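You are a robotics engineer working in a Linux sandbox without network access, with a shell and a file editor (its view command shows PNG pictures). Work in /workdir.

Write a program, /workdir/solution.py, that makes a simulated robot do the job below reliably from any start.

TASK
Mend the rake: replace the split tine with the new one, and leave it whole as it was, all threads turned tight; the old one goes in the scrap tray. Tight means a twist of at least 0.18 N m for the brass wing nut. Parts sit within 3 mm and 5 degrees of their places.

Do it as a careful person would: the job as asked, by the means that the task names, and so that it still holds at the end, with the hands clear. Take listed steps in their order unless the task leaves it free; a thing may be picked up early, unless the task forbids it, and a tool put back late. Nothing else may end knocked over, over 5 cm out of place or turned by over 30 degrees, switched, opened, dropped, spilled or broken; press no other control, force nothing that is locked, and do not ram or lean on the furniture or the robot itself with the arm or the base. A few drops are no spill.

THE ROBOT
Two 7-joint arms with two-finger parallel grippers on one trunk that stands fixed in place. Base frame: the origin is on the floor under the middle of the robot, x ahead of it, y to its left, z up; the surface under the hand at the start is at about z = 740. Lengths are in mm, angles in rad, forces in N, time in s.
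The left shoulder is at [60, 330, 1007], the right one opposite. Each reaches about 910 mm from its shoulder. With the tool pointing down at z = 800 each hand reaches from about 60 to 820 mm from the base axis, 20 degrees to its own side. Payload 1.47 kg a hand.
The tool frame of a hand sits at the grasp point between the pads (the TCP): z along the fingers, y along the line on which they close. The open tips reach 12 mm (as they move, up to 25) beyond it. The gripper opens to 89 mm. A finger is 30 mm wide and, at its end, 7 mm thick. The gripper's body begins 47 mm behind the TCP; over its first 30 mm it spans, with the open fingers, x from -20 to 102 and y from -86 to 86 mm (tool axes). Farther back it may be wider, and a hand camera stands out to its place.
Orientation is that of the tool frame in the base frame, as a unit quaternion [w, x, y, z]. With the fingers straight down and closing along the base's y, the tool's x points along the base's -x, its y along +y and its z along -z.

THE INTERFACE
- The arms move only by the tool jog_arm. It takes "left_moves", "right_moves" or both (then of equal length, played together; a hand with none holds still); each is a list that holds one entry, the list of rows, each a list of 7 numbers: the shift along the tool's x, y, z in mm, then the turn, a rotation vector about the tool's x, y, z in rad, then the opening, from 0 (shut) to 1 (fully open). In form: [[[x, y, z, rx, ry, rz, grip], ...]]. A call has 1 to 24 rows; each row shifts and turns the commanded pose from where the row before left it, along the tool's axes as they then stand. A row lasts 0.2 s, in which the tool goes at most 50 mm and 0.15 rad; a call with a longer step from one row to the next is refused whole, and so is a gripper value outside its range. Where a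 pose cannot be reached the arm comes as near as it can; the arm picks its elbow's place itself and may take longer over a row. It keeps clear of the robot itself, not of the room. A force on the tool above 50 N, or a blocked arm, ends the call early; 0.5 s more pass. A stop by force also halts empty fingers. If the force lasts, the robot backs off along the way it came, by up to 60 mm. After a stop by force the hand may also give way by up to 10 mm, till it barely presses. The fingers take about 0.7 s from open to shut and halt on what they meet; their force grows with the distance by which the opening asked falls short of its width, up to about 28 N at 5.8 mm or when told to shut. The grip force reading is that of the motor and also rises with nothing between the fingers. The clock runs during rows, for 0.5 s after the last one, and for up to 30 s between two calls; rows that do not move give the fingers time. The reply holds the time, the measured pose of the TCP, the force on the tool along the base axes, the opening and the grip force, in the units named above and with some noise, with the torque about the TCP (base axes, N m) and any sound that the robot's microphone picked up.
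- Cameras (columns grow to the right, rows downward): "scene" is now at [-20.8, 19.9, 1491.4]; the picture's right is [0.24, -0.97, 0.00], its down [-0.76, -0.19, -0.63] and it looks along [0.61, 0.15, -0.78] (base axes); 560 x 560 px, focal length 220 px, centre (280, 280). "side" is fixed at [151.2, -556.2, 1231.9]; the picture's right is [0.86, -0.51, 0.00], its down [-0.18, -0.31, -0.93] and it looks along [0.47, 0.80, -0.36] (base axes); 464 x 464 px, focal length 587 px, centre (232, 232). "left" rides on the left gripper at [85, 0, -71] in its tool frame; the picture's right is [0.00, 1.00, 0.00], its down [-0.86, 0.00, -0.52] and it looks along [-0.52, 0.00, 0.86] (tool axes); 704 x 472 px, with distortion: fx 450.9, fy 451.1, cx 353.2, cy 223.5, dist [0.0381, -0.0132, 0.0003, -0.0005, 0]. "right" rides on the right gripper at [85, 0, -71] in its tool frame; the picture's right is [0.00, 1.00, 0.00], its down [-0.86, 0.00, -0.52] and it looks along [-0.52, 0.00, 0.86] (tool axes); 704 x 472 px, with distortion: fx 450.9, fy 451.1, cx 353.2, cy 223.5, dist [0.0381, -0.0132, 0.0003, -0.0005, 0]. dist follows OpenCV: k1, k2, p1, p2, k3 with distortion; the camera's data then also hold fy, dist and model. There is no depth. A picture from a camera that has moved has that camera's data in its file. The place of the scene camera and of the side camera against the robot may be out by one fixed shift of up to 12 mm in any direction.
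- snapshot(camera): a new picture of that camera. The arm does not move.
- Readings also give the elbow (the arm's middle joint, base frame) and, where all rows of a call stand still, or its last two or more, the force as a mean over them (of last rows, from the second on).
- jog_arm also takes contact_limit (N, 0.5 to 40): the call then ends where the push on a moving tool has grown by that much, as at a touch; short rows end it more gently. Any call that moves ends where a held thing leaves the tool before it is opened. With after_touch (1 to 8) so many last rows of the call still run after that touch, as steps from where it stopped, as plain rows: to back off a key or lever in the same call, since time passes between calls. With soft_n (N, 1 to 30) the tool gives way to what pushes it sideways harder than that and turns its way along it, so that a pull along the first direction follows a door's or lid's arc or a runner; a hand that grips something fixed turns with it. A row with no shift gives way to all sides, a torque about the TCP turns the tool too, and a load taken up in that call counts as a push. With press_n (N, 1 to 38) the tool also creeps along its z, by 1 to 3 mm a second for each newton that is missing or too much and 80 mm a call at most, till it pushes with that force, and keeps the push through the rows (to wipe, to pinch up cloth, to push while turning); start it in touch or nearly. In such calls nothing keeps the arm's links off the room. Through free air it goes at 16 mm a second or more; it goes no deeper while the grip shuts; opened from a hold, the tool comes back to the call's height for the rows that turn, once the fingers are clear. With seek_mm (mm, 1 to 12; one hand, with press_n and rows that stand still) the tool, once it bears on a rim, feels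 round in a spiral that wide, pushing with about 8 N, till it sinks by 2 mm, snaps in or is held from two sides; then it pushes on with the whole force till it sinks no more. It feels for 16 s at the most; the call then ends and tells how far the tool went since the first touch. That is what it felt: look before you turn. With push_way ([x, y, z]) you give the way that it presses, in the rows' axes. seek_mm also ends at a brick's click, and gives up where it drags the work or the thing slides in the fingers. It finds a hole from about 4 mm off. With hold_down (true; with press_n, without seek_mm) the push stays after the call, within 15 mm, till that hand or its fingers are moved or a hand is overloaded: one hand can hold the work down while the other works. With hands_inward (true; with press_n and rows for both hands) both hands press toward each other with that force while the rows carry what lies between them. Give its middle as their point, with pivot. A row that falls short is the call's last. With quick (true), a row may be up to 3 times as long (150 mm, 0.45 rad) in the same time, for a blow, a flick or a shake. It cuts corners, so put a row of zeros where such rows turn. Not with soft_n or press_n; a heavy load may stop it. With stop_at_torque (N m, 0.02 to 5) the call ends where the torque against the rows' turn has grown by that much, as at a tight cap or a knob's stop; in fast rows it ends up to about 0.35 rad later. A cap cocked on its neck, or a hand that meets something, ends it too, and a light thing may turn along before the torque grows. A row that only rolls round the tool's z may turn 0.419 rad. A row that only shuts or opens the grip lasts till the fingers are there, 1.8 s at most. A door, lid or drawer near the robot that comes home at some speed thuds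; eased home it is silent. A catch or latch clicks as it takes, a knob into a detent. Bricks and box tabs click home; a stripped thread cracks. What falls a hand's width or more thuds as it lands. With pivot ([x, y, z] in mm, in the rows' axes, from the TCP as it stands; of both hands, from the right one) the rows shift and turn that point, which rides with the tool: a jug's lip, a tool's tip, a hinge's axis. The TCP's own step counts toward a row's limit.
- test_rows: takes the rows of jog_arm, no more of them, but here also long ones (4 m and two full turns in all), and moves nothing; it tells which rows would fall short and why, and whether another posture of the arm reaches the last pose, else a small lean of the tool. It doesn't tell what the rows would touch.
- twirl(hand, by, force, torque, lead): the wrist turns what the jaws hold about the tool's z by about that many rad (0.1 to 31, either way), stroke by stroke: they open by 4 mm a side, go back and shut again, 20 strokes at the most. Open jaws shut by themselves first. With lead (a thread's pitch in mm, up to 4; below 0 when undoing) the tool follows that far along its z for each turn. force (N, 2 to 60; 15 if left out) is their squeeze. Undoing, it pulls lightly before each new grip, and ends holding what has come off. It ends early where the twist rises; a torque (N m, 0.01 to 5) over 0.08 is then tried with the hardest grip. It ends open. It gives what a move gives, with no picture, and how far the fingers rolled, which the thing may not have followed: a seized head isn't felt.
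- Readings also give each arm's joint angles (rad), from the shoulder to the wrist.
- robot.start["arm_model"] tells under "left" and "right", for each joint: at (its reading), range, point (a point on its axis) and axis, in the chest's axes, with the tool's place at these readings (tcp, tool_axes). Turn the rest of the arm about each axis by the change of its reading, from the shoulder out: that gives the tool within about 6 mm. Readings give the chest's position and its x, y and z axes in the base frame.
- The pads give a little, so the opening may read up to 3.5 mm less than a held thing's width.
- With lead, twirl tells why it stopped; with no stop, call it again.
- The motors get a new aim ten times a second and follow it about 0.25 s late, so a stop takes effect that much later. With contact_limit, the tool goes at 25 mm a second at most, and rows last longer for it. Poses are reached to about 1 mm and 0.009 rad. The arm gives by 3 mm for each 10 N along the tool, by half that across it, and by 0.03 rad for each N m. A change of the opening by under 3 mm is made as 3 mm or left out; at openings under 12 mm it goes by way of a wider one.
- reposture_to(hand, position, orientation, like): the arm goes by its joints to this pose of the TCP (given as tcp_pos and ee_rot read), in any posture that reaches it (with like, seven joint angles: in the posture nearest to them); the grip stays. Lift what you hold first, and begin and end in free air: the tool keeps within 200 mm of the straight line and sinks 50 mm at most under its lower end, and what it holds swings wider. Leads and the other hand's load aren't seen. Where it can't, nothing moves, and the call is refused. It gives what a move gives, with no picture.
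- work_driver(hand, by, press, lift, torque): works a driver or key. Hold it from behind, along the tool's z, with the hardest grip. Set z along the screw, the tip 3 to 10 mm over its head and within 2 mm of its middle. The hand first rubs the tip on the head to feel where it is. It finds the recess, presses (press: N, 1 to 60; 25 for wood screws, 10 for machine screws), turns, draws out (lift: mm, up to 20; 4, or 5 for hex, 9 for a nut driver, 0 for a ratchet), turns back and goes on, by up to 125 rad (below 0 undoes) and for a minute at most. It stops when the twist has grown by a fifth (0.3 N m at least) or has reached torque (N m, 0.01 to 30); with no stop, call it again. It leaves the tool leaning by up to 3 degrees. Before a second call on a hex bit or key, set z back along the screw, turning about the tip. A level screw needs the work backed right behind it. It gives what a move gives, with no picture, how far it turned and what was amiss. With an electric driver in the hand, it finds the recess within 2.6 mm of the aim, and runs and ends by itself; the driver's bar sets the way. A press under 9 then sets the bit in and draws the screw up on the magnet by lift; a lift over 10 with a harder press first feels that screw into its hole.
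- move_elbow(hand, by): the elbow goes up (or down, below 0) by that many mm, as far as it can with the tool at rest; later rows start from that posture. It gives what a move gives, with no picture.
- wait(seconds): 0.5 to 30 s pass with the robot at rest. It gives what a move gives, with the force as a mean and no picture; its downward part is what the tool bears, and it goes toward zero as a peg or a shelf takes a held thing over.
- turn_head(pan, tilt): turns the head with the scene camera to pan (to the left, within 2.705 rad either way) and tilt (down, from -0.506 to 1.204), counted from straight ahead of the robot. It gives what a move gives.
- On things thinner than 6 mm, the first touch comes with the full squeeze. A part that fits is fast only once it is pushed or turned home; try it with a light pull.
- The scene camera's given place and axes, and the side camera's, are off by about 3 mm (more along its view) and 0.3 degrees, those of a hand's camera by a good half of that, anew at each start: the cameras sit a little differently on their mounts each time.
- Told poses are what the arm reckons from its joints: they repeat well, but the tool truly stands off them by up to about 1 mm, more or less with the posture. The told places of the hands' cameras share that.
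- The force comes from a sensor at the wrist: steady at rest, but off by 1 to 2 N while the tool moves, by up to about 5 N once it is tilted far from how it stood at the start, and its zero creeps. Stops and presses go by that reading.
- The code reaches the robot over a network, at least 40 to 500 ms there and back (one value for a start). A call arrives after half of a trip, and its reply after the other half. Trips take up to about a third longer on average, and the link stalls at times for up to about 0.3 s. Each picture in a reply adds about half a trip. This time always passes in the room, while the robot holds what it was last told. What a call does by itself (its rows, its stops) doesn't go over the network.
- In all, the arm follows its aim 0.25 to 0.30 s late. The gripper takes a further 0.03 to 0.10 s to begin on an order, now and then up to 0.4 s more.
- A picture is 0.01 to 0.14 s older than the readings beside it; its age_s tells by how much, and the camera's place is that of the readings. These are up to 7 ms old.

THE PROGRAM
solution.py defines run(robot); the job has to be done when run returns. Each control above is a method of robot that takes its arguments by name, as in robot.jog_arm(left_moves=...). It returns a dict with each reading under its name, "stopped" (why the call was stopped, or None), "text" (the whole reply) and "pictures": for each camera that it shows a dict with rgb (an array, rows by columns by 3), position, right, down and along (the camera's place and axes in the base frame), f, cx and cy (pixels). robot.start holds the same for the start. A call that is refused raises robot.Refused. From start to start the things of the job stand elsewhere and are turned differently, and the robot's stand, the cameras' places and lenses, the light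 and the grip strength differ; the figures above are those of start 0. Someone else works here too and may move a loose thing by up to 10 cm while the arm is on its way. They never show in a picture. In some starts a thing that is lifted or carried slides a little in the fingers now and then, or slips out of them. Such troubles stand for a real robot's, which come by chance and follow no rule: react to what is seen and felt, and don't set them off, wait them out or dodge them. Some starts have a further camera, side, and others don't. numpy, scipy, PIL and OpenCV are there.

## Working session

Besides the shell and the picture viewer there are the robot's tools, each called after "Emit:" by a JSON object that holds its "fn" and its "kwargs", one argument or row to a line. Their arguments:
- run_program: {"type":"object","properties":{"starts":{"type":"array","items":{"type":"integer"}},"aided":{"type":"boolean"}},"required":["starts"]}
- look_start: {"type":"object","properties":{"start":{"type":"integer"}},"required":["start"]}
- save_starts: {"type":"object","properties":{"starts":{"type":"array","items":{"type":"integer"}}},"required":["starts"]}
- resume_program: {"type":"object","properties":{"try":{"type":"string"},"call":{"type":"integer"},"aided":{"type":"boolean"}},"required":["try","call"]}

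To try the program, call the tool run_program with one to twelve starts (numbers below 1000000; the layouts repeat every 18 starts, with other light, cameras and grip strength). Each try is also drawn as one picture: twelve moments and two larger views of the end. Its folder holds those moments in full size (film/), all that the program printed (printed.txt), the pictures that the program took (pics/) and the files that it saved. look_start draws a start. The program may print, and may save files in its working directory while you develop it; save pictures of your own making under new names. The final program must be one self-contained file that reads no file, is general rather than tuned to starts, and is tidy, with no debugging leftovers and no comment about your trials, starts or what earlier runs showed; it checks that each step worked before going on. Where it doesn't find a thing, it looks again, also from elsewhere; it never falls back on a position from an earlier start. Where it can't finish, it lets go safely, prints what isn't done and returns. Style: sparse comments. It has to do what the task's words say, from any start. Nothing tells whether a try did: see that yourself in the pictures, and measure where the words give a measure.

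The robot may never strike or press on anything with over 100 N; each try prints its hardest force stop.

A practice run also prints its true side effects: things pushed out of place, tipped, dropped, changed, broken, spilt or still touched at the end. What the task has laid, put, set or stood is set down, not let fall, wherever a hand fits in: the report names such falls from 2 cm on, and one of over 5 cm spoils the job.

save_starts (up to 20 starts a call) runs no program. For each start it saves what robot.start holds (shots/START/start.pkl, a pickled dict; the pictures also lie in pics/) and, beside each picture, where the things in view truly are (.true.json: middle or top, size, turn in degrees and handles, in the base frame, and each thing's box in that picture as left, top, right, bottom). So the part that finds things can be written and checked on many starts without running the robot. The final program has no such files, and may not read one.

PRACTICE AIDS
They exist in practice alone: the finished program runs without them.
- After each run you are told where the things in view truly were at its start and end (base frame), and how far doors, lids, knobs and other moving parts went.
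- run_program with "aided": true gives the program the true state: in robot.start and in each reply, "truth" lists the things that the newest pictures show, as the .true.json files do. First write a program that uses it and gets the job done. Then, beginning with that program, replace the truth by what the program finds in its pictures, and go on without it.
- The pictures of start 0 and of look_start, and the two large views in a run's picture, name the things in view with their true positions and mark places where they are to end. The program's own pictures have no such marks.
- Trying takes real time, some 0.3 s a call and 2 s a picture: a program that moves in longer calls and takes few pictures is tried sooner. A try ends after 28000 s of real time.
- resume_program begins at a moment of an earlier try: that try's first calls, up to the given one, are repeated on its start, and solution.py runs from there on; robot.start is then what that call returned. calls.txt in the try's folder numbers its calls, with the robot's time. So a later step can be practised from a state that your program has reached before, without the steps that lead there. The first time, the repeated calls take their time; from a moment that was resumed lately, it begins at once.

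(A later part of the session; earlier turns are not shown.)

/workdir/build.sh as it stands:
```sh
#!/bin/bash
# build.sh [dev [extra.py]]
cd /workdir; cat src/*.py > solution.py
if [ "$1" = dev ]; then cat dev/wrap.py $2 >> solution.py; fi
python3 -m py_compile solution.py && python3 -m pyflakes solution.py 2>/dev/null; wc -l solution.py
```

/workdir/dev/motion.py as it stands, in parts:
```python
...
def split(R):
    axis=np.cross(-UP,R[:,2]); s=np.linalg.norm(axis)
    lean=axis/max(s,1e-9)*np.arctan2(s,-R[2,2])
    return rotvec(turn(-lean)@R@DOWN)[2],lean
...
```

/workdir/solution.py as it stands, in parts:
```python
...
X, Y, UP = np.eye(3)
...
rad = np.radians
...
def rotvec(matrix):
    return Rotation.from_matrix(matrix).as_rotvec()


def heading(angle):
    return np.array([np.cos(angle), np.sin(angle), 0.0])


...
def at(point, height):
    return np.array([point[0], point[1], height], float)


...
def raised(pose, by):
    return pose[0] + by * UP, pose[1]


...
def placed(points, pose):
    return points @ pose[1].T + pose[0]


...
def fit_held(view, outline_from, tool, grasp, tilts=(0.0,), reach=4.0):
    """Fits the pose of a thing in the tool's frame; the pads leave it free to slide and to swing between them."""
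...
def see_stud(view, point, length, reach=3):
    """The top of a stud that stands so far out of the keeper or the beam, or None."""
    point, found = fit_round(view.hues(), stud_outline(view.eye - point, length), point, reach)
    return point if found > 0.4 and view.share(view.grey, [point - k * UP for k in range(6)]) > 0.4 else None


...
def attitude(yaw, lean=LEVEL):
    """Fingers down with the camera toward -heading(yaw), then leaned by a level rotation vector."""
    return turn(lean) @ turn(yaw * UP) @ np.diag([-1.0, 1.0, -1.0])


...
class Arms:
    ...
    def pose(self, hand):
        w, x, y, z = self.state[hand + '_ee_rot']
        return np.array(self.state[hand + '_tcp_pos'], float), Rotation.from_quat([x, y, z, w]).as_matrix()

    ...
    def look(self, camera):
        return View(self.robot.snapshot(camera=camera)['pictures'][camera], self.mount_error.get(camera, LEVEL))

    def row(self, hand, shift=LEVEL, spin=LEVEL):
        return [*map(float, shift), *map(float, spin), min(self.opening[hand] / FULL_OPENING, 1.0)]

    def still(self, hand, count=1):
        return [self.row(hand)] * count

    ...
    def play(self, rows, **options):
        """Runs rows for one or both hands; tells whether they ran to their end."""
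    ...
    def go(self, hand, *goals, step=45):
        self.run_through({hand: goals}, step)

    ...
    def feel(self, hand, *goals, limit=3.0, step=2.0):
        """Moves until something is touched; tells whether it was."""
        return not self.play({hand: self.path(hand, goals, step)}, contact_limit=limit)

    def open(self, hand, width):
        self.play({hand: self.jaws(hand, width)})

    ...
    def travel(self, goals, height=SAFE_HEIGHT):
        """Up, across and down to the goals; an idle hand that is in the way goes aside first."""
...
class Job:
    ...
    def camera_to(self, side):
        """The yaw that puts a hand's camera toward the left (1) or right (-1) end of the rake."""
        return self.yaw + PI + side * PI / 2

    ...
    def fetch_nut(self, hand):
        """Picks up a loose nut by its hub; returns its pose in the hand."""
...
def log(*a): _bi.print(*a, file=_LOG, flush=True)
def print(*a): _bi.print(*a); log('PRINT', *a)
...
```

View /tmp/m.png

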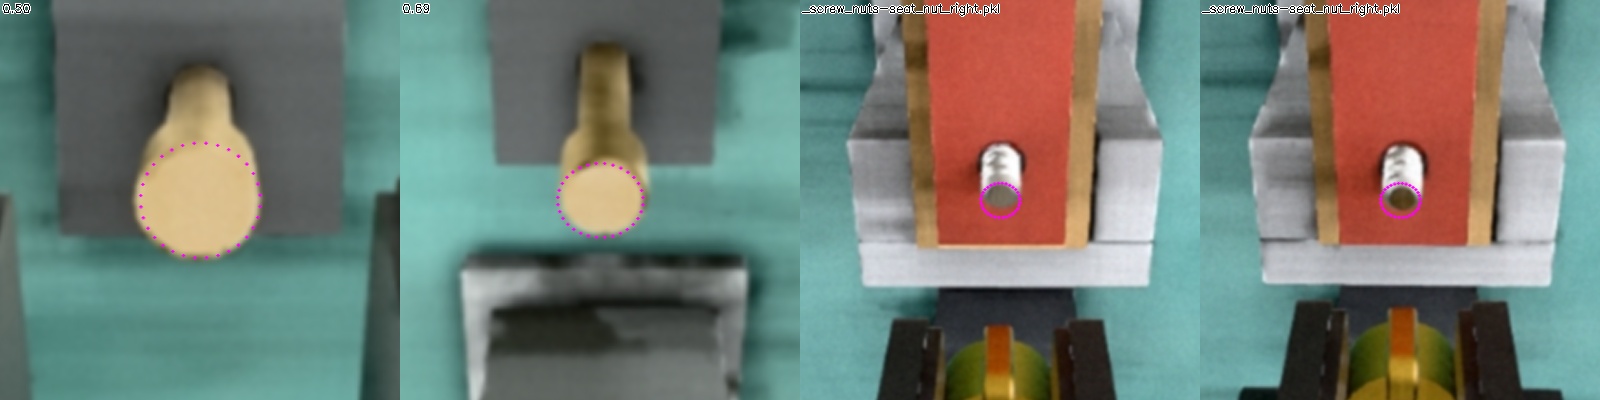

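```bash
cd /workdir && W=135 dev/lg 008_start206 209 317 | sed 's/_main\.//; s/screw_nuts\.//; s/ l=\[[^]]*\]//; s/; the twist.*//' | awk '!/mean_twist t=/' | cut -c1-125
```

```text
209 seat_nut.rise.go t=448.4 r p=[618.7 -129.3 933.8] y=89.7 F=[-0.4 0.3 0.1] T=0.0 w=45.6
210 measure_nuts.sight_nuts.travel t=449.8 l p=[620.6 91.9 935.9] y=89.8 F=[0.2 0.1 -0.4] T=0.0 w=45.6
210 measure_nuts.sight_nuts.travel t=449.8 r p=[618.7 -130.6 935.9] y=89.7 F=[-0.3 0.5 0.1] T=0.01 w=45.6
 see_nut -> ([619.48 95.08 876.] 1.536)
 see_nut -> ([619. -127.88 876.] 1.571)
213 measure_nuts.sight_nuts.travel t=454.6 l p=[620.6 92.1 936.2] y=269.2 F=[0.1 0.3 -0.5] T=0.0 w=45.6
213 measure_nuts.sight_nuts.travel t=454.6 r p=[619.2 -128.8 936.7] y=269.4 F=[-0.2 0.2 0.1] T=0.01 w=45.6
 see_nut -> ([619.44 89.86 876.] 1.536)
 see_nut -> ([618.67 -133.05 876.] 1.571)
 triangulate -> ([619.5 92.43 892.1] [0. 0. 0.])
 triangulate -> ([618.84 -130.44 892.02] [0. 0. 0.])
216 straddle_nuts.travel t=457.1 l p=[619.0 91.7 931.7] y=268.2 F=[-0.1 0.1 -0.3] T=-0.01 w=45.6
216 straddle_nuts.travel t=457.1 r p=[618.2 -131.7 931.3] y=269.9 F=[-0.1 0.4 0.4] T=0.02 w=45.6
217 straddle_nuts t=458.9 l p=[619.5 92.1 906.2] y=267.7 F=[0.1 0.1 -0.3] T=0.0 w=45.6
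217 straddle_nuts t=458.9 r p=[618.6 -129.8 905.6] y=269.9 F=[0.0 0.2 0.2] T=0.01 w=45.6
218 straddle_nuts.settle t=460.3 l p=[619.7 93.2 906.4] y=268.2 F=[0.1 0.2 -0.3] T=0.0 w=45.6
218 straddle_nuts.settle t=460.3 r p=[619.2 -130.7 907.0] y=270.4 F=[0.0 0.3 0.2] T=0.02 w=45.6
219 straddle_nuts.settle t=461.7 l p=[619.4 92.3 907.3] y=267.7 F=[0.2 0.3 -0.3] T=0.0 w=45.6
219 straddle_nuts.settle t=461.7 r p=[619.1 -130.6 906.9] y=269.9 F=[-0.1 0.4 0.2] T=0.01 w=45.6
220 straddle_nuts.settle t=463.1 l p=[619.7 92.0 906.3] y=268.2 F=[-0.1 0.0 -0.4] T=0.0 w=45.6
220 straddle_nuts.settle t=463.1 r p=[618.4 -129.9 906.3] y=269.8 F=[-0.2 0.5 0.2] T=0.02 w=45.6
221 straddle_nuts.settle t=464.6 l p=[619.7 92.4 906.4] y=267.7 F=[0.2 0.2 -0.4] T=0.0 w=45.6
221 straddle_nuts.settle t=464.6 r p=[619.1 -130.7 906.4] y=269.9 F=[-0.2 0.4 0.1] T=0.02 w=45.6
222 stroke t=468.4 l p=[619.8 92.8 906.0] y=90.0 F=[-0.1 2.6 -0.3] T=-0.03 w=16.7
222 stroke t=468.4 r p=[619.2 -131.0 905.6] y=90.2 F=[0.2 -0.4 0.2] T=-0.01 w=16.7
223 stroke t=475.4 l p=[619.8 92.7 905.5] y=89.8 F=[0.3 1.2 -0.4] T=-0.03 w=16.7
223 stroke t=475.4 r p=[619.3 -131.2 904.8] y=89.5 F=[0.2 -1.6 0.3] T=0.01 w=16.7
224 stroke t=482.2 l p=[620.3 93.2 905.3] y=89.8 F=[-0.3 2.4 0.3] T=0.0 w=16.7
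224 stroke t=482.2 r p=[619.3 -130.8 903.9] y=90.0 F=[0.3 -2.5 0.1] T=-0.01 w=16.7
225 stroke t=488.6 l p=[619.5 92.9 904.6] y=90.0 F=[0.2 2.6 -0.1] T=-0.02 w=16.7
225 stroke t=488.6 r p=[619.2 -131.2 904.5] y=89.8 F=[0.2 -2.2 0.5] T=0.0 w=16.7
226 stroke t=496.4 l p=[619.9 92.9 904.0] y=89.7 F=[0.4 0.7 -0.3] T=-0.03 w=16.7
226 stroke t=496.4 r p=[619.4 -130.8 903.4] y=90.1 F=[0.0 0.1 0.5] T=-0.01 w=16.7
227 stroke t=503.5 l p=[619.8 92.9 903.5] y=89.8 F=[1.3 2.6 -0.4] T=0.0 w=16.7
227 stroke t=503.5 r p=[619.4 -131.6 904.2] y=89.5 F=[-0.7 -2.3 0.6] T=0.04 w=16.7
228 stroke t=509.7 l p=[619.6 92.4 902.8] y=89.7 F=[0.0 1.1 -0.2] T=-0.03 w=16.7
228 stroke t=509.7 r p=[619.1 -131.2 903.2] y=89.7 F=[-0.1 -2.1 0.2] T=0.0 w=16.7
229 stroke t=517.0 l p=[619.6 92.6 902.4] y=89.8 F=[0.3 0.8 -0.3] T=-0.03 w=16.7
229 stroke t=517.0 r p=[619.2 -131.3 902.7] y=90.2 F=[-0.7 -1.8 0.3] T=0.0 w=16.7
230 stroke t=524.0 l p=[619.9 92.8 902.3] y=90.2 F=[0.6 1.4 -0.3] T=-0.03 w=16.7
230 stroke t=524.0 r p=[619.2 -131.5 901.6] y=89.5 F=[0.0 -2.4 0.4] T=-0.01 w=16.7
231 stroke t=531.0 l p=[620.2 93.3 902.0] y=134.7 F=[-0.2 3.0 -0.4] T=0.02 w=16.7
231 stroke t=531.0 r p=[619.2 -130.7 901.6] y=134.7 F=[2.8 -0.5 0.5] T=0.05 w=16.7
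232 stroke t=532.8 l p=[619.9 93.3 901.9] y=89.5 F=[0.9 3.1 -0.1] T=0.02 w=16.7
232 stroke t=532.8 r p=[619.0 -130.8 901.5] y=90.0 F=[-0.1 -2.1 1.1] T=0.0 w=16.7
233 stroke t=540.0 l p=[620.0 93.2 900.7] y=135.1 F=[-0.2 2.8 -0.4] T=-0.03 w=16.7
233 stroke t=540.0 r p=[619.5 -130.9 900.8] y=134.6 F=[2.3 -1.1 0.4] T=0.06 w=16.7
234 stroke t=541.8 l p=[620.1 92.8 900.6] y=89.8 F=[0.0 3.2 -0.2] T=0.02 w=16.3
234 stroke t=541.8 r p=[619.3 -130.9 900.6] y=89.6 F=[0.0 -2.5 0.7] T=0.09 w=16.7
 mean_twist -> 0.063
238 stroke t=549.7 l p=[619.8 92.4 901.2] y=250.5 F=[-0.9 0.4 0.4] T=-0.08 w=15.6
238 stroke t=549.7 r p=[619.7 -130.4 900.6] y=250.2 F=[0.1 -0.5 0.4] T=-0.05 w=16.3
 >> stopped in row 15 (left hand): the torque grew by the amount asked; the commanded pose is now the measured one
239 stroke t=551.2 l p=[619.6 92.4 901.2] y=244.7 F=[-1.5 0.6 0.4] T=-0.12 w=15.6
239 stroke t=551.2 r p=[619.8 -129.9 900.6] y=243.8 F=[1.5 0.4 0.3] T=-0.04 w=15.6
 >> stopped in row 4 (left hand): the torque grew by the amount asked; the commanded pose is now the measured one
240 stroke t=552.7 l p=[619.6 92.4 901.2] y=243.2 F=[0.2 0.2 -0.4] T=-0.17 w=15.6
240 stroke t=552.7 r p=[619.7 -130.0 900.6] y=242.1 F=[0.3 -0.1 0.5] T=-0.02 w=15.6
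 >> stopped in row 4 (left hand): the torque grew by the amount asked; the commanded pose is now the measured one
241 stroke t=554.1 l p=[619.6 92.2 901.2] y=242.3 F=[-0.1 0.3 -0.2] T=-0.05 w=15.6
241 stroke t=554.1 r p=[619.6 -130.1 900.6] y=240.9 F=[0.5 0.2 0.3] T=-0.05 w=15.6
 >> stopped in row 4 (left hand): the torque grew by the amount asked; the commanded pose is now the measured one
242 stroke t=555.6 l p=[619.7 92.5 901.2] y=240.4 F=[-2.0 0.5 0.7] T=-0.17 w=15.6
242 stroke t=555.6 r p=[619.8 -129.9 900.6] y=239.1 F=[1.8 0.7 0.5] T=-0.08 w=15.6
 >> stopped in row 4 (left hand): the torque grew by the amount asked; the commanded pose is now the measured one
243 stroke t=557.1 l p=[619.7 92.4 901.1] y=238.6 F=[-1.5 1.1 0.7] T=-0.19 w=15.6
243 stroke t=557.1 r p=[619.8 -130.1 900.6] y=236.9 F=[1.7 1.0 0.4] T=-0.09 w=15.6
 >> stopped in row 4 (left hand): the torque grew by the amount asked; the commanded pose is now the measured one
244 stroke t=558.6 l p=[619.8 92.5 901.1] y=237.4 F=[-1.0 0.2 -0.2] T=0.01 w=15.6
244 stroke t=558.6 r p=[619.9 -130.1 900.6] y=235.1 F=[1.0 0.3 0.9] T=-0.06 w=15.6
 >> stopped in row 4 (left hand): the torque grew by the amount asked; the commanded pose is now the measured one
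245 stroke t=560.1 l p=[620.1 93.0 901.2] y=235.3 F=[-1.3 1.2 0.4] T=-0.15 w=16.3
245 stroke t=560.1 r p=[619.9 -130.0 900.6] y=233.2 F=[1.9 0.4 0.5] T=-0.09 w=15.6
 >> stopped in row 4 (left hand): the torque grew by the amount asked; the commanded pose is now the measured one
246 stroke t=561.5 l p=[619.9 92.5 901.2] y=234.3 F=[-1.3 1.2 -0.1] T=-0.17 w=16.3
246 stroke t=561.5 r p=[619.8 -130.1 900.6] y=232.0 F=[1.1 0.6 0.2] T=-0.1 w=15.6
 >> stopped in row 4 (right hand): the torque grew by the amount asked; the commanded pose is now the measured one
247 stroke t=563.0 l p=[620.0 92.5 901.2] y=231.3 F=[-1.0 1.6 0.2] T=-0.2 w=16.3
247 stroke t=563.0 r p=[620.0 -130.3 900.6] y=229.5 F=[1.4 0.6 0.4] T=-0.11 w=15.6
 >> stopped in row 4 (right hand): the torque grew by the amount asked; the commanded pose is now the measured one
248 stroke t=564.5 l p=[619.7 92.5 901.2] y=228.5 F=[-1.2 1.1 0.5] T=-0.16 w=16.3
248 stroke t=564.5 r p=[619.9 -130.3 900.6] y=227.6 F=[1.6 0.7 0.4] T=-0.1 w=15.6
 >> stopped in row 4 (right hand): the torque grew by the amount asked; the commanded pose is now the measured one
249 stroke t=566.0 l p=[619.5 92.0 901.2] y=227.2 F=[-1.7 1.1 0.0] T=-0.17 w=16.3
249 stroke t=566.0 r p=[620.3 -130.4 900.6] y=226.1 F=[2.2 1.0 0.3] T=-0.13 w=15.6
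 >> stopped in row 4 (right hand): the torque grew by the amount asked; the commanded pose is now the measured one
250 stroke t=567.5 l p=[619.7 92.5 901.2] y=225.8 F=[-0.5 1.1 -0.1] T=-0.19 w=16.3
250 stroke t=567.5 r p=[620.0 -130.2 900.6] y=224.8 F=[1.0 0.7 0.3] T=-0.13 w=15.6
 >> stopped in row 4 (right hand): the torque grew by the amount asked; the commanded pose is now the measured one
251 stroke t=568.9 l p=[619.7 92.3 901.2] y=223.8 F=[-1.1 1.0 0.2] T=-0.18 w=16.3
251 stroke t=568.9 r p=[620.1 -130.5 900.6] y=223.0 F=[2.0 1.1 0.3] T=-0.12 w=15.6
 >> stopped in row 4 (right hand): the torque grew by the amount asked; the commanded pose is now the measured one
252 stroke t=570.4 l p=[619.9 92.1 901.1] y=220.7 F=[-1.4 1.2 -0.2] T=-0.17 w=16.3
252 stroke t=570.4 r p=[620.2 -130.9 900.6] y=221.0 F=[2.1 0.6 0.4] T=-0.13 w=15.6
 >> stopped in row 4 (right hand): the torque grew by the amount asked; the commanded pose is now the measured one
253 stroke t=571.9 l p=[620.0 92.7 901.1] y=219.9 F=[-0.2 1.4 -0.5] T=-0.16 w=16.3
253 stroke t=571.9 r p=[620.0 -130.4 900.6] y=220.2 F=[1.2 0.4 0.2] T=-0.11 w=15.6
 >> stopped in row 4 (right hand): the torque grew by the amount asked; the commanded pose is now the measured one
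254 stroke t=573.3 l p=[620.1 92.5 901.1] y=218.2 F=[-1.5 1.1 0.6] T=-0.23 w=16.3
254 stroke t=573.3 r p=[620.2 -130.7 900.6] y=218.9 F=[2.3 0.2 0.3] T=-0.16 w=15.6
 >> stopped in row 4 (right hand): the torque grew by the amount asked; the commanded pose is now the measured one
255 stroke t=574.8 l p=[620.1 92.4 901.1] y=215.7 F=[-1.5 1.8 0.4] T=-0.18 w=16.3
255 stroke t=574.8 r p=[619.9 -130.9 900.6] y=217.2 F=[2.1 0.3 0.3] T=-0.16 w=15.6
 >> stopped in row 4 (right hand): the torque grew by the amount asked; the commanded pose is now the measured one
256 stroke t=576.2 l p=[620.2 92.2 901.0] y=215.3 F=[-0.7 1.4 -0.1] T=-0.18 w=16.3
256 stroke t=576.2 r p=[620.0 -131.2 900.6] y=216.4 F=[1.9 0.7 0.4] T=-0.16 w=15.6
 >> stopped in row 4 (right hand): the torque grew by the amount asked; the commanded pose is now the measured one
257 stroke t=577.7 l p=[620.5 92.6 900.8] y=212.5 F=[-0.3 0.6 -0.2] T=-0.23 w=16.0
257 stroke t=577.7 r p=[619.9 -131.0 900.6] y=214.6 F=[1.2 0.5 0.2] T=-0.11 w=15.6
 >> stopped in row 4 (right hand): the torque grew by the amount asked; the commanded pose is now the measured one
258 stroke t=579.2 l p=[620.5 92.3 900.7] y=211.2 F=[-0.7 1.4 -0.2] T=-0.2 w=16.0
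258 stroke t=579.2 r p=[620.1 -131.3 900.5] y=213.6 F=[1.5 0.3 0.3] T=-0.15 w=15.6
 >> stopped in row 4 (right hand): the torque grew by the amount asked; the commanded pose is now the measured one
259 stroke t=580.7 l p=[620.4 92.4 900.7] y=208.5 F=[-0.7 1.1 -0.1] T=-0.18 w=16.0
259 stroke t=580.7 r p=[620.1 -131.3 900.5] y=211.2 F=[2.1 0.2 0.3] T=-0.15 w=15.6
 >> stopped in row 4 (right hand): the torque grew by the amount asked; the commanded pose is now the measured one
260 stroke t=582.2 l p=[620.5 92.4 900.8] y=206.2 F=[-1.5 1.5 0.4] T=-0.19 w=16.0
260 stroke t=582.2 r p=[619.8 -131.5 900.5] y=209.3 F=[2.3 -0.1 0.4] T=-0.18 w=16.0
 >> stopped in row 4 (right hand): the torque grew by the amount asked; the commanded pose is now the measured one
261 stroke t=583.8 l p=[620.8 92.4 900.7] y=199.9 F=[-0.9 0.5 -0.5] T=-0.2 w=15.6
261 stroke t=583.8 r p=[619.9 -131.4 900.5] y=203.2 F=[1.2 -1.1 0.5] T=-0.18 w=16.0
 >> stopped in row 5 (right hand): the torque grew by the amount asked; the commanded pose is now the measured one
262 stroke t=585.3 l p=[621.7 93.4 900.6] y=198.2 F=[-1.0 0.8 -0.4] T=0.06 w=15.6
262 stroke t=585.3 r p=[619.6 -131.0 900.4] y=200.4 F=[1.3 -0.6 0.3] T=-0.22 w=16.0
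 >> stopped in row 4 (left hand): the torque grew by the amount asked; the commanded pose is now the measured one
263 stroke t=586.8 l p=[622.1 93.7 900.6] y=196.2 F=[-0.8 0.7 -0.4] T=0.14 w=15.6
263 stroke t=586.8 r p=[619.3 -131.0 900.5] y=197.7 F=[0.7 -0.7 0.3] T=-0.22 w=16.3
 >> stopped in row 4 (left hand): the torque grew by the amount asked; the commanded pose is now the measured one
 mean_twist -> 0.113
267 tighten t=591.1 l p=[623.2 94.1 900.9] y=187.5 F=[3.9 -1.2 -0.5] T=0.78 w=18.4
 mean_twist -> 0.640
271 tighten.open t=595.4 l p=[622.3 94.2 900.7] y=186.1 F=[0.2 0.0 -0.5] T=-0.01 w=45.6
PRINT The left nut is tight at 0.64 N m.
PRINT Trying again: the right nut does not draw down.
272 clear_hands.go t=597.0 l p=[622.3 93.5 935.6] y=186.1 F=[0.0 0.3 -0.6] T=-0.01 w=45.6
273 clear_hands.open t=598.2 r p=[619.1 -130.5 900.3] y=197.9 F=[-0.2 0.2 0.6] T=0.02 w=31.9
274 clear_hands.go t=599.8 r p=[619.0 -131.0 936.3] y=197.9 F=[-0.5 0.0 0.4] T=0.0 w=31.9
275 measure_nuts.sight_nuts.travel t=603.2 r p=[618.5 -129.7 936.2] y=90.2 F=[-0.2 0.4 0.3] T=0.02 w=46.0
 see_nut -> ([619.36 -132.04 876.] 0.593)
277 measure_nuts.sight_nuts.travel t=607.5 r p=[619.4 -130.3 935.4] y=269.8 F=[-0.2 0.4 0.4] T=0.02 w=46.0
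 see_nut -> ([619.43 -128.92 876.] 0.593)
 triangulate -> ([619.4 -130.49 886.29] [0. 0. 0.])
279 straddle_nuts.travel t=610.8 r p=[619.3 -130.7 926.2] y=214.2 F=[-0.3 0.4 0.2] T=0.03 w=46.0
280 straddle_nuts t=612.7 r p=[619.4 -130.2 900.6] y=213.7 F=[-0.2 0.3 0.5] T=0.02 w=46.0
281 straddle_nuts.settle t=614.0 r p=[619.5 -131.1 901.1] y=214.2 F=[-0.2 0.3 0.5] T=0.01 w=46.0
282 straddle_nuts.settle t=615.5 r p=[619.5 -130.2 901.2] y=213.7 F=[-0.3 0.2 0.8] T=0.01 w=46.4
283 straddle_nuts.settle t=616.9 r p=[619.6 -130.2 901.2] y=214.2 F=[-0.2 0.3 0.5] T=0.02 w=46.0
284 straddle_nuts.settle t=618.2 r p=[619.5 -130.2 901.2] y=214.2 F=[-0.3 0.3 0.5] T=0.02 w=46.0
285 stroke t=620.2 r p=[619.8 -131.2 900.8] y=209.7 F=[0.3 0.6 0.6] T=-0.11 w=16.7
 >> stopped in row 4 (right hand): the torque grew by the amount asked; the commanded pose is now the measured one
286 stroke t=622.0 r p=[619.7 -130.9 900.7] y=190.6 F=[0.3 0.5 0.3] T=-0.2 w=16.0
 >> stopped in row 5 (right hand): the torque grew by the amount asked; the commanded pose is now the measured one
287 stroke t=623.5 r p=[619.3 -130.9 900.7] y=188.0 F=[0.1 0.1 0.6] T=-0.18 w=16.0
 >> stopped in row 4 (right hand): the torque grew by the amount asked; the commanded pose is now the measured one
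288 stroke t=625.1 r p=[619.3 -130.9 900.7] y=182.9 F=[0.5 0.6 0.7] T=-0.18 w=16.0
 >> stopped in row 4 (right hand): the torque grew by the amount asked; the commanded pose is now the measured one
289 stroke t=626.6 r p=[618.7 -130.7 900.7] y=175.6 F=[0.3 0.1 0.8] T=-0.19 w=16.0
 >> stopped in row 5 (right hand): the torque grew by the amount asked; the commanded pose is now the measured one
290 stroke t=628.2 r p=[618.3 -130.6 900.7] y=168.3 F=[0.2 0.0 0.9] T=-0.2 w=16.0
 >> stopped in row 5 (right hand): the torque grew by the amount asked; the commanded pose is now the measured one
291 stroke t=629.9 r p=[617.8 -130.5 900.5] y=161.8 F=[0.2 0.4 0.9] T=-0.14 w=16.0
 >> stopped in row 5 (right hand): the torque grew by the amount asked; the commanded pose is now the measured one
292 stroke t=631.4 r p=[617.5 -130.2 900.4] y=155.9 F=[0.2 0.4 0.6] T=-0.11 w=16.0
 >> stopped in row 5 (right hand): the torque grew by the amount asked; the commanded pose is now the measured one
293 stroke t=633.0 r p=[617.6 -130.4 900.4] y=150.5 F=[0.7 -0.3 0.8] T=-0.14 w=16.0
 >> stopped in row 4 (right hand): the torque grew by the amount asked; the commanded pose is now the measured one
294 stroke t=634.6 r p=[617.7 -129.7 900.4] y=145.2 F=[-0.3 -0.1 1.1] T=-0.07 w=15.6
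 >> stopped in row 4 (right hand): the torque grew by the amount asked; the commanded pose is now the measured one
295 stroke t=636.0 r p=[617.6 -130.1 900.5] y=143.7 F=[0.0 -0.6 0.6] T=0.04 w=15.6
 >> stopped in row 4 (right hand): the torque grew by the amount asked; the commanded pose is now the measured one
296 stroke t=637.5 r p=[617.5 -129.8 900.5] y=141.8 F=[0.0 -0.6 0.6] T=0.14 w=15.6
 >> stopped in row 4 (right hand): the torque grew by the amount asked; the commanded pose is now the measured one
 mean_twist -> 0.003
300 stroke t=642.0 r p=[617.1 -129.4 900.7] y=139.7 F=[-0.3 -0.3 0.5] T=0.22 w=15.6
 >> stopped in row 4 (right hand): the torque grew by the amount asked; the commanded pose is now the measured one
 mean_twist -> 0.190
304 tighten t=646.2 r p=[616.8 -128.9 900.7] y=133.4 F=[-3.6 -0.7 1.0] T=0.69 w=17.7
 mean_twist -> 0.520
308 tighten.open t=650.3 r p=[617.4 -128.9 900.8] y=131.9 F=[-0.4 0.4 0.3] T=0.01 w=46.0
PRINT The right nut is tight at 0.52 N m.
309 measure_nuts.sight_nuts.travel t=653.6 l p=[619.8 92.3 936.5] y=90.0 F=[0.0 0.3 -0.6] T=-0.01 w=45.6
309 measure_nuts.sight_nuts.travel t=653.6 r p=[619.5 -130.8 936.1] y=90.3 F=[-0.1 0.2 0.3] T=0.01 w=46.0
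 see_nut -> ([620.98 90.43 876.] 0.663)
 see_nut -> ([619.67 -132.42 876.] 2.723)
312 measure_nuts.sight_nuts.travel t=658.3 l p=[619.5 92.3 935.8] y=269.9 F=[-0.2 0.4 -0.3] T=-0.01 w=45.6
312 measure_nuts.sight_nuts.travel t=658.3 r p=[619.8 -130.8 935.6] y=269.6 F=[-0.2 0.4 0.4] T=0.02 w=46.0
 see_nut -> ([620.87 93.29 876.] 0.628)
 see_nut -> ([619.53 -129.37 876.] 2.793)
 triangulate -> ([620.95 91.86 886.41] [0. 0. 0.])
 triangulate -> ([619.6 -130.9 886.34] [0. 0. 0.])
PRINT The rake is mended.
315 clear_hands.go t=660.7 l p=[619.5 92.3 935.7] y=269.9 F=[-0.2 0.4 -0.3] T=-0.01 w=45.6
316 clear_hands.go t=662.2 r p=[619.5 -130.9 936.3] y=269.6 F=[-0.1 0.3 0.4] T=0.02 w=46.0
317 travel t=667.4 l p=[379.0 339.5 1014.9] y=270.0 F=[0.0 0.0 -0.6] T=-0.01 w=45.6
317 travel t=667.4 r p=[380.9 -340.9 1014.3] y=90.2 F=[-0.2 0.5 0.6] T=0.02 w=46.0
```

```bash
cd /workdir && cat > dev/resume.py <<'E'
# resume.py rundir step [skip,steps] [extra.py]  -> builds solution.py resuming at the start of that step
import sys,glob,base64,subprocess
run,step=sys.argv[1:3]; skip=sys.argv[3].split(',') if len(sys.argv)>3 and sys.argv[3] else []
extra=open(sys.argv[4]).read() if len(sys.argv)>4 else ''
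order='find_rake calibrate choose_spots remove_nuts remove_keeper find_split_tine scrap_split_tine fit_new_tine refit_keeper screw_nuts'.split()
f=sorted(glob.glob(f'/workdir/runs/{run}/state_*_{step}.pk'))[0]; call=int(f.split('state_')[1][:3])
code=f'''
import base64 as _b64
_SKIP += {order[:order.index(step)]+skip}
_init = Job.__init__
def _resumed(job, robot):
    robot.start = dict(robot.start); robot.start.setdefault('pictures', {{}})
    _init(job, robot); robot.n = {call}
    state, arms = _pickle.loads(_b64.b64decode({base64.b64encode(open(f,'rb').read())!r}))
    job.__dict__.update(state); job.arms.__dict__.update(arms)
Job.__init__ = _resumed
'''+extra
open('/tmp/extra.py','w').write(code); subprocess.run(['/workdir/build.sh','dev','/tmp/extra.py']); print('resume at call',call)
E
sed -n 50,62p runs/008_start200/calls.txt | cut -c1-150; ls runs/008_start200/state_*
cat > dev/e1.py <<'E'
def _truth(job, name='brass wing nut'):
    return [(t['centre'], t['yaw'], t['foot_top_z'][0]) for t in job.arms.state.get('truth', []) if t['name'] == name]
def _main(job):
    arms, h = job.arms, 'right'
    def step(label, rows):
        p0, R0 = arms.pose(h); arms.play({h: rows}); p1, R1 = arms.pose(h)
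        want = np.sum([r[:6] for r in rows], 0)
        log('POS', label, 'asked', want[:3], np.degrees(want[3:]), 'got', (p1 - p0) @ R0, np.degrees(rotvec(R0.T @ R1)))
    for k in range(4): step('x0.3', [arms.row(h, 0.3 * X)] + arms.still(h))
    for k in range(2): step('still', arms.still(h, 2))
    for k in range(3): step('y0.6', [arms.row(h, 0.6 * Y)] + arms.still(h))
    for k in range(4): step('z4 x0.3', [arms.row(h, [0.3, 0, 4 * (-1) ** k])] + arms.still(h))
    for k in range(4): step('z10 y0.3', [arms.row(h, [0, 0.3, 10 * (-1) ** k])] + arms.still(h))
    for k in range(4): step('z 5x2', [arms.row(h, [0, 0, 2 * (-1) ** k])] * 5 + arms.still(h))
    for k in range(4): step('rz 0.2deg', [arms.row(h, spin=rad(0.2) * UP)] + arms.still(h))
    yaw = job.camera_to(1)
    grasp = job.fetch_nut(h)
    log('T', _truth(job))
    def tool_at(point):
        rotation = attitude(yaw); return point - rotation @ grasp[0], rotation
    arms.travel({h: tool_at(job.studs[h] + 10 * UP + 25 * heading(yaw))})
    view = arms.look(h); fit_held(view, nut_outline, arms.pose(h), grasp); see_stud(view, job.studs[h], 12)
    tests = [(o, dict(press_n=5, seek_mm=3)) for o in ((0, 0), (0, 1.5), (0, -1.5), (2, 0), (0, -3))] + [(o, dict(press_n=5, soft_n=1)) for o in ((0, 1), (0, -1), (1, 0))]
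    for off, opt in tests:
        goal = tool_at(job.studs[h] + at(off, 0))
        arms.go(h, raised(goal, 10), raised(goal, 2), step=15)
        log('TEST', off, opt, _truth(job))
        arms.play({h: arms.still(h, 8 if 'soft_n' in opt else 2)}, **opt)
        log('   base', placed(grasp[0], arms.pose(h)), _truth(job))
        arms.feel(h, raised(arms.pose(h), 12), limit=5, step=4)
E
python3 dev/resume.py 008_start200 remove_keeper "" dev/e1.py
```

```text
50 131.1 s jog_arm
51 132.7 s jog_arm
52 133.9 s jog_arm
53 135.5 s jog_arm
54 137.1 s jog_arm
55 138.3 s jog_arm
56 140.1 s jog_arm
57 143.3 s jog_arm
58 144.5 s jog_arm
59 146.9 s jog_arm
60 148.1 s jog_arm
61 149.7 s jog_arm
62 154.5 s jog_arm
runs/008_start200/state_000_find_rake.pk
runs/008_start200/state_004_calibrate.pk
runs/008_start200/state_013_choose_spots.pk
runs/008_start200/state_013_remove_nuts.pk
runs/008_start200/state_061_remove_keeper.pk
runs/008_start200/state_078_find_split_tine.pk
runs/008_start200/state_081_scrap_split_tine.pk
runs/008_start200/state_101_fit_new_tine.pk
runs/008_start200/state_119_refit_keeper.pk
runs/008_start200/state_172_screw_nuts.pk
1460 solution.py
resume at call 61
```

Emit:
{"fn": "resume_program", "kwargs": {
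  "try": "008_start200",
  "call": 61,
  "aided": true
}}

```text
start 200: the program ran to its end; ended at 273 s after 61 calls; force stops 0; side effects: rake nut is still touched; picture: runs/009_start200/film.png
truly, at the start (base frame, mm): tine middle [670.0, 14.0, 812.0], turned -90.0 degrees; tine middle [670.0, -14.0, 812.0], turned -90.0 degrees; tine middle [670.0, -42.0, 812.0], turned -90.0 degrees; tine middle [670.0, -70.0, 812.0], turned -90.0 degrees; tine middle [670.0, -320.0, 798.0], turned -90.0 degrees; tine middle [670.0, -126.0, 812.0], turned -90.0 degrees; tine middle [670.0, -154.0, 812.0], turned -90.0 degrees; keeper strip middle [670.0, -70.0, 868.0], turned -90.0 degrees; brass wing nut middle [670.0, 42.0, 884.0], turned -90.0 degrees; brass wing nut middle [670.0, -182.0, 884.0], turned -90.0 degrees; split tine middle [670.0, -98.0, 812.0], turned -90.0 degrees; rake scrap top [771.0, 180.0, 744.0], turned -107.0 degrees; olive rake middle [784.0, -70.0, 853.0], turned -90.0 degrees
truly, at the end (base frame, mm): tine middle [670.0, 7.0, 818.0], turned -91.0 degrees; tine middle [670.0, -22.0, 821.0], turned -79.0 degrees; tine middle [670.0, -50.0, 823.0], turned -97.0 degrees; tine middle [670.0, -78.0, 826.0], turned -92.0 degrees; tine middle [670.0, -320.0, 798.0], turned -90.0 degrees; tine middle [670.0, -134.0, 831.0], turned -80.0 degrees; tine middle [670.0, -162.0, 834.0], turned -100.0 degrees; keeper strip middle [671.0, -72.0, 882.0], turned -90.0 degrees; brass wing nut middle [521.0, 144.0, 750.0], turned -111.0 degrees; brass wing nut middle [671.0, -182.0, 914.0], turned 99.0 degrees; split tine middle [670.0, -105.0, 829.0], turned -93.0 degrees; rake scrap top [771.0, 180.0, 744.0], turned -107.0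 degrees; olive rake middle [784.0, -73.0, 867.0], turned -90.0 degrees; scrap tray middle [771.0, 180.0, 752.0], turned -107.0 degrees
time 273.0 calls 122
```

```bash
cd /workdir && grep POS runs/009_start200/log.txt | sed 's/  */ /g; s/\[ /[/g' | cut -c1-130; N=$(grep -n "fetch_nut ->" runs/009_start200/log.txt | cut -d: -f1); tail -n +$N runs/009_start200/log.txt | grep -v snap | sed 's/  */ /g; s/\[ /[/g; s/, / /g; s/(\[52[01].0 14[0-9].0 750.0\] -111.0 740.0)//; s/; the commanded.*//' | cut -c1-230
```

```text
POS x0.3 asked [0.3 0. 0. ] [0. 0. 0.] got [-0. -0. 0.2] [0. 0. 0.]
POS x0.3 asked [0.3 0. 0. ] [0. 0. 0.] got [0. 0. -0.1] [0. 0. 0.]
POS x0.3 asked [0.3 0. 0. ] [0. 0. 0.] got [1.1 0.1 0.1] [0. 0. 0.]
POS x0.3 asked [0.3 0. 0. ] [0. 0. 0.] got [-0.1 0. -0. ] [0. 0. 0.]
POS still asked [0. 0. 0.] [0. 0. 0.] got [0. 0. 0.] [0. 0. 0.]
POS still asked [0. 0. 0.] [0. 0. 0.] got [0. 0. 0.] [0. 0. 0.]
POS y0.6 asked [0. 0.6 0. ] [0. 0. 0.] got [-0.2 1.1 -0.1] [0. 0. 0.]
POS y0.6 asked [0. 0.6 0. ] [0. 0. 0.] got [0. 0. -0.1] [0. 0. 0.]
POS y0.6 asked [0. 0.6 0. ] [0. 0. 0.] got [-0. 0.9 0.1] [0. 0. 0.]
POS z4 x0.3 asked [0.3 0. 4. ] [0. 0. 0.] got [0.59 -0.12 4.3 ] [0. 0. 0.]
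POS z4 x0.3 asked [0.3 0. -4. ] [0. 0. 0.] got [0.01 -0.08 -4.1 ] [0. 0. 0.]
POS z4 x0.3 asked [0.3 0. 4. ] [0. 0. 0.] got [0.89 -0.12 4.3 ] [0. 0. 0.]
POS z4 x0.3 asked [0.3 0. -4. ] [0. 0. 0.] got [0.11 0.12 -4.5 ] [0. 0. 0.]
POS z10 y0.3 asked [0. 0.3 10. ] [0. 0. 0.] got [-0.21 0.16 10.5 ] [0. 0. 0.]
POS z10 y0.3 asked [0. 0.3 -10. ] [0. 0. 0.] got [0.01 0.64 -10.4 ] [0. 0. 0.]
POS z10 y0.3 asked [0. 0.3 10. ] [0. 0. 0.] got [-0.41 0.06 10.5 ] [0. 0. 0.]
POS z10 y0.3 asked [0. 0.3 -10. ] [0. 0. 0.] got [0.11 -0.06 -9.7 ] [0. 0. 0.]
POS z 5x2 asked [0. 0. 10.] [0. 0. 0.] got [0.49 0.86 9.6 ] [0. 0. 0.]
POS z 5x2 asked [0. 0. -10.] [0. 0. 0.] got [0.12 -0.05 -10.8 ] [0. 0. 0.]
POS z 5x2 asked [0. 0. 10.] [0. 0. 0.] got [-0.52 -0.25 10.9 ] [0. 0. 0.]
POS z 5x2 asked [0. 0. -10.] [0. 0. 0.] got [0.02 0.15 -10.8 ] [0. 0. 0.]
POS rz 0.2deg asked [0. 0. 0.] [0. 0. 0.2] got [-0. -0.1 0.2] [0. 0. 0.]
POS rz 0.2deg asked [0. 0. 0.] [0. 0. 0.2] got [0.1 0. -0.1] [-0.08 -0.57 0.48]
POS rz 0.2deg asked [0. 0. 0.] [0. 0. 0.2] got [0. -0. 0.1] [0. 0. 0.]
POS rz 0.2deg asked [0. 0. 0.] [0. 0. 0.2] got [0. 0. 0.] [0. 0. 0.]
 fetch_nut -> <[0.09 0.1 27.6 ] z=[-0.003 0.009 -1.0] x=[-1.0 0.004 0.003]>
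T [ ([520.0 -286.0 751.0] -92.0 740.0)]
97 _main.travel t=198.8 r p=[668.3 -206.4 922.9] y=270.1 l=[-0.1 -0.1] F=[0.0 0.0 -0.1] T=0.0 w=16.7
 fit_held -> (<[-0.29 -0.55 26.9 ] z=[0.009 0.009 -1.0] x=[-1.0 0.012 -0.009]> 0.803)
 see_stud -> [669.17 -182.18 886. ]
99 _main.go t=200.8 r p=[669.9 -181.6 916.4] y=270.1 l=[-0.1 -0.2] F=[-0.1 -0.1 0.2] T=0.01 w=16.7
TEST (0 0) {'press_n': 5 'seek_mm': 3} [ ([670.0 -182.0 899.0] 92.0 889.0)]
100 _main t=207.6 r p=[670.7 -181.7 907.0] y=270.5 l=[-0.2 -0. ] F=[-0.8 -0.1 1.3] T=-0.02 w=16.7
 >> the right tool went since the first touch: [0.9 0.3 -0.1] | stopped in row 2 (right hand): it sank and bears again or is held from two sides
 base [670.8 -181.69 879.4 ] [ ([671.0 -182.0 890.0] 92.0 880.0)]
101 _main.feel t=209.2 r p=[671.5 -180.8 918.2] y=270.6 l=[-0.2 -0. ] F=[-0.2 2.0 -2.1] T=0.02 w=16.7
102 _main.go t=210.8 r p=[669.5 -181.2 916.2] y=270.2 l=[-0.2 -0. ] F=[-0.1 0.0 0.0] T=0.01 w=16.7
TEST (0 1.5) {'press_n': 5 'seek_mm': 3} [ ([670.0 -181.0 899.0] 91.0 888.0)]
103 _main t=217.7 r p=[671.0 -181.1 906.9] y=269.9 l=[-0.2 0.2] F=[0.0 -0.9 0.3] T=-0.01 w=16.7
 >> the right tool went since the first touch: [1.4 0.3 -0.1] | stopped in row 2 (right hand): it sank and bears again or is held from two sides
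 base [671.02 -181.09 879.3 ] [ ([671.0 -181.0 890.0] 94.0 880.0)]
104 _main.feel t=219.3 r p=[670.8 -180.7 917.6] y=269.9 l=[-0.3 0.3] F=[-0.2 0.7 -2.9] T=-0.03 w=16.7
105 _main.go t=220.9 r p=[670.5 -183.4 916.7] y=269.8 l=[0.2 -0.2] F=[-0.4 -0.2 -0.1] T=0.01 w=16.7
TEST (0 -1.5) {'press_n': 5 'seek_mm': 3} [ ([670.0 -183.0 900.0] 94.0 889.0)]
106 _main t=235.0 r p=[669.2 -181.0 906.5] y=268.9 l=[-0.3 -0.3] F=[0.7 0.0 0.0] T=0.0 w=16.7
 >> the right tool went since the first touch: [-0.7 2.2 -0.6] | stopped in row 2 (right hand): it sank and bears again or is held from two sides
 base [669.46 -181.07 878.9 ] [ ([669.0 -181.0 890.0] 94.0 880.0)]
107 _main.feel t=236.6 r p=[668.9 -180.5 917.1] y=268.9 l=[-0.3 -0.3] F=[0.3 0.1 -2.6] T=-0.02 w=16.7
108 _main.go t=238.2 r p=[672.6 -183.4 922.7] y=270.1 l=[0.2 0.1] F=[-4.2 -0.9 6.9] T=-0.04 w=16.7
TEST (2 0) {'press_n': 5 'seek_mm': 3} [ ([673.0 -183.0 907.0] 96.0 895.0)]
109 _main t=246.9 r p=[669.3 -181.3 905.6] y=269.6 l=[0.3 -2.8] F=[-0.4 -0.7 0.6] T=-0.04 w=16.7
 >> the right tool went since the first touch: [-3.3 2.3 -17.2] | stopped in row 2 (right hand): it sank and bears again or is held from two sides
 base [670.73 -181.06 878.04] [ ([670.0 -181.0 890.0] 96.0 880.0)]
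110 _main.feel t=248.5 r p=[668.8 -180.7 916.3] y=269.7 l=[0.2 -2.8] F=[-0.4 2.1 -2.9] T=-0.01 w=16.7
111 _main.go t=250.1 r p=[670.5 -185.6 917.1] y=270.2 l=[0.3 -0.3] F=[-0.1 0.0 0.0] T=0.0 w=16.7
TEST (0 -3) {'press_n': 5 'seek_mm': 3} [ ([671.0 -185.0 901.0] 99.0 890.0)]
112 _main t=255.0 r p=[670.7 -183.2 905.9] y=270.1 l=[-0. 0.2] F=[-0.1 -0.1 0.1] T=-0.01 w=16.4
 >> the right tool went since the first touch: [-0.1 2.7 -5.6] | stopped in row 2 (right hand): it sank and bears again or is held from two sides
 base [670.72 -183.11 878.3 ] [ ([671.0 -183.0 890.0] 99.0 880.0)]
113 _main.feel t=256.7 r p=[670.3 -181.9 913.7] y=270.0 l=[0.1 0.2] F=[0.2 0.7 -2.0] T=-0.05 w=16.4
 >> stopped in row 5 (right hand): the force on the tool changed by as much as was asked
114 _main.go t=258.3 r p=[670.6 -181.5 921.4] y=270.0 l=[0. -0.] F=[-2.8 -1.3 6.6] T=-0.04 w=16.4
TEST (0 1) {'press_n': 5 'soft_n': 1} [ ([670.0 -181.0 906.0] 99.0 894.0)]
115 _main t=260.5 r p=[670.2 -181.5 921.3] y=270.2 l=[0.2 -0.3] F=[-1.7 0.1 5.1] T=0.0 w=16.4
 base [670.46 -181.33 893.7 ] [ ([670.0 -181.0 906.0] 99.0 894.0)]
116 _main.feel t=262.1 r p=[669.2 -181.9 928.3] y=270.0 l=[0. -0.2] F=[-0.1 -0.3 -2.2] T=-0.02 w=16.4
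117 _main.go t=263.7 r p=[670.4 -183.0 922.6] y=269.9 l=[0.2 -0.4] F=[-0.1 -0.7 6.2] T=-0.09 w=16.7
TEST (0 -1) {'press_n': 5 'soft_n': 1} [ ([671.0 -182.0 907.0] 99.0 895.0)]
118 _main t=265.9 r p=[670.4 -183.0 922.6] y=269.9 l=[0.2 -0.4] F=[0.4 -0.5 3.4] T=-0.1 w=16.7
 base [670.7 -182.79 895. ] [ ([671.0 -182.0 907.0] 99.0 895.0)]
119 _main.feel t=267.5 r p=[668.6 -182.0 931.0] y=270.0 l=[0. -0.2] F=[-0.1 0.1 -2.3] T=-0.05 w=16.7
120 _main.go t=269.1 r p=[671.8 -183.1 921.7] y=270.0 l=[0.2 -0.4] F=[-3.2 -1.1 6.9] T=-0.01 w=16.7
TEST (1 0) {'press_n': 5 'soft_n': 1} [ ([672.0 -182.0 906.0] 99.0 895.0)]
121 _main t=271.4 r p=[670.5 -183.2 921.7] y=270.0 l=[0.2 -1.1] F=[-1.6 -0.7 3.3] T=-0.01 w=16.4
 base [671.15 -183.03 894.11] [ ([671.0 -182.0 906.0] 99.0 894.0)]
122 _main.feel t=273.0 r p=[670.8 -182.7 929.8] y=269.8 l=[0.2 -0.9] F=[-0.2 0.2 -2.2] T=0.0 w=16.4
```

```bash
cd /workdir && f(){ sed 's/  */ /g; s/\[ /[/g; s/, / /g; s/; the commanded.*//; s/_main\.//; s/ x=\[[^]]*\]//; s/the force on the tool changed by as much as was asked/touch/' | cut -c1-140; }
for s in 200 206 210; do echo "== $s"; awk '/^STEP refit_keeper/,/^STEP screw_nuts/' runs/008_start$s/log.txt | grep -E "feel|stopped|see_stud|see_keeper|take_keeper ->|PRINT|\.rise" | f; echo "fits: $(awk '/^STEP refit_keeper/,/^STEP screw_nuts/' runs/008_start$s/log.txt | grep -c fit_held)"; done
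echo; awk '/^STEP fit_new/,/^STEP refit/' runs/008_start206/log.txt | grep -vE "settle|snap|STEP" | f
```

```text
== 200
 see_keeper -> ([504.17 -70.94 752. ] 1.570)
 see_keeper -> ([504.52 -70.43 752. ] 1.572)
 take_keeper -> <[-54.77 -0. 13.5 ] z=[0.0 0.0 -1.0]>
 see_stud -> [669.38 40.94 886. ]
 see_stud -> [669.08 -183.41 886. ]
167 refit_keeper.feel t=320.8 r p=[669.4 -126.1 887.7] y=90.2 l=[0. -0.2] F=[-0.3 -0.1 0.2] T=0.02 w=22.0
 >> stopped in row 19 (right hand): touch
169 refit_keeper.rise.go t=323.5 r p=[669.6 -125.8 927.6] y=90.2 l=[0. -0.3] F=[-0.2 0.0 0.0] T=0.01 w=36.0
 see_keeper -> ([669.46 -68.57 874. ] 1.567)
fits: 10
== 206
 see_keeper -> ([454.1 -21.24 752. ] 1.577)
 see_keeper -> ([454.15 -20.25 752. ] 1.579)
 take_keeper -> <[-54.65 -0. 14.2 ] z=[0.0 0.0 -1.0]>
 see_stud -> [619.89 91.21 886. ]
 see_stud -> [619.99 -131.73 886. ]
154 refit_keeper.feel t=338.7 r p=[620.2 -75.0 888.3] y=90.2 l=[0.5 -0.2] F=[0.0 0.2 1.1] T=0.02 w=22.0
 >> stopped in row 19 (right hand): touch
156 refit_keeper.rise.go t=341.6 r p=[619.8 -74.2 927.9] y=90.2 l=[0.5 -0.2] F=[-0.1 0.2 0.1] T=0.01 w=35.9
 see_keeper -> ([619.27 -20.08 874. ] 1.578)
fits: 6
== 210
 see_keeper -> ([405.99 -119.15 752. ] 1.562)
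 see_keeper -> ([405.62 -119.45 752. ] 1.565)
 take_keeper -> <[-55.55 0. 14.49] z=[0.0 0.0 -1.0]>
 see_stud -> [570.05 -8.96 886. ]
 see_stud -> [569.33 -233.13 886. ]
171 refit_keeper.feel t=354.5 r p=[570.3 -175.7 888.5] y=89.8 l=[-0. -0.2] F=[0.9 -0.4 1.5] T=0.01 w=22.1
 >> stopped in row 18 (right hand): touch
172 refit_keeper.feel t=356.1 r p=[570.2 -175.6 888.1] y=89.9 l=[0.2 -0.3] F=[-1.5 -1.5 8.9] T=0.07 w=22.1
174 refit_keeper.rise.go t=359.5 r p=[569.9 -175.5 922.2] y=89.8 l=[-0.5 -0.2] F=[1.0 -0.1 0.2] T=-0.01 w=36.1
 see_keeper -> ([569.84 -120.09 874. ] 1.569)
fits: 10

102 search.look_down.travel t=250.1 r p=[619.1 -305.4 979.5] y=89.7 l=[0.1 0.1] F=[0.0 0.3 0.0] T=0.0 w=60.0
 see_head -> [619.71 -269.11 848. ]
104 fit_new_tine.draw_tine.travel t=254.9 r p=[619.8 -272.8 914.1] y=269.9 l=[19.8 0.2] F=[-0.2 0.1 0.1] T=-0.01 w=31.9
 see_head -> [620.13 -269.66 848. ]
106 fit_new_tine.draw_tine.go t=257.8 r p=[619.8 -273.8 865.4] y=269.5 l=[19.8 -0.5] F=[0.0 0.4 0.3] T=0.01 w=31.9
111 fit_new_tine.draw_tine.grip t=264.9 r p=[621.0 -273.0 863.5] y=269.9 l=[20. -0.3] F=[0.0 0.1 0.4] T=0.01 w=16.0
112 draw_tine.rise.go t=266.9 r p=[620.6 -272.9 875.5] y=269.9 l=[20. -0.3] F=[-0.2 0.1 0.1] T=-0.01 w=16.0
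113 draw_tine.rise.go t=269.1 r p=[620.4 -273.7 925.8] y=269.9 l=[20. -0.3] F=[0.2 0.1 0.1] T=0.01 w=16.0
 draw_tine -> <[-2.17 -0. 15.7 ] z=[0.343 0.005 -0.939]>
114 fit_new_tine.travel t=272.5 r p=[619.8 -51.5 999.7] y=270.0 l=[20. -0.2] F=[0.3 0.1 0.4] T=0.03 w=16.0
 fit_held -> (<[-3.2 -0.49 15.69] z=[0.316 0.006 -0.949]> 0.630)
 held_tine -> <[-2.17 -0. 15.7 ] z=[0.343 0.005 -0.939]>
 see_head -> [619.41 -19.45 862. ]
116 fit_new_tine.go t=275.2 r p=[620.5 -50.3 977.7] y=270.0 l=[20. -0.2] F=[0.0 0.1 0.4] T=0.01 w=16.0
121 fit_new_tine.feel t=286.1 r p=[620.2 -51.3 877.7] y=270.1 l=[20. -0.6] F=[0.1 0.2 0.6] T=0.02 w=16.0
 >> stopped in row 22 (right hand): touch
122 fit_new_tine.open t=287.3 r p=[620.1 -51.2 877.6] y=270.1 l=[20. -0.6] F=[0.1 0.1 0.2] T=0.01 w=31.5
123 fit_new_tine.rise.go t=289.3 r p=[619.9 -51.7 907.7] y=270.1 l=[20. -0.6] F=[0.0 0.2 0.3] T=0.0 w=31.5
124 fit_new_tine.new_tine_seated.travel t=290.7 r p=[620.2 -51.2 937.6] y=270.0 l=[20. -0.2] F=[0.2 0.0 0.2] T=0.03 w=31.5
 see_head -> [619.9 -47.95 862. ]
 new_tine_seated -> True
```

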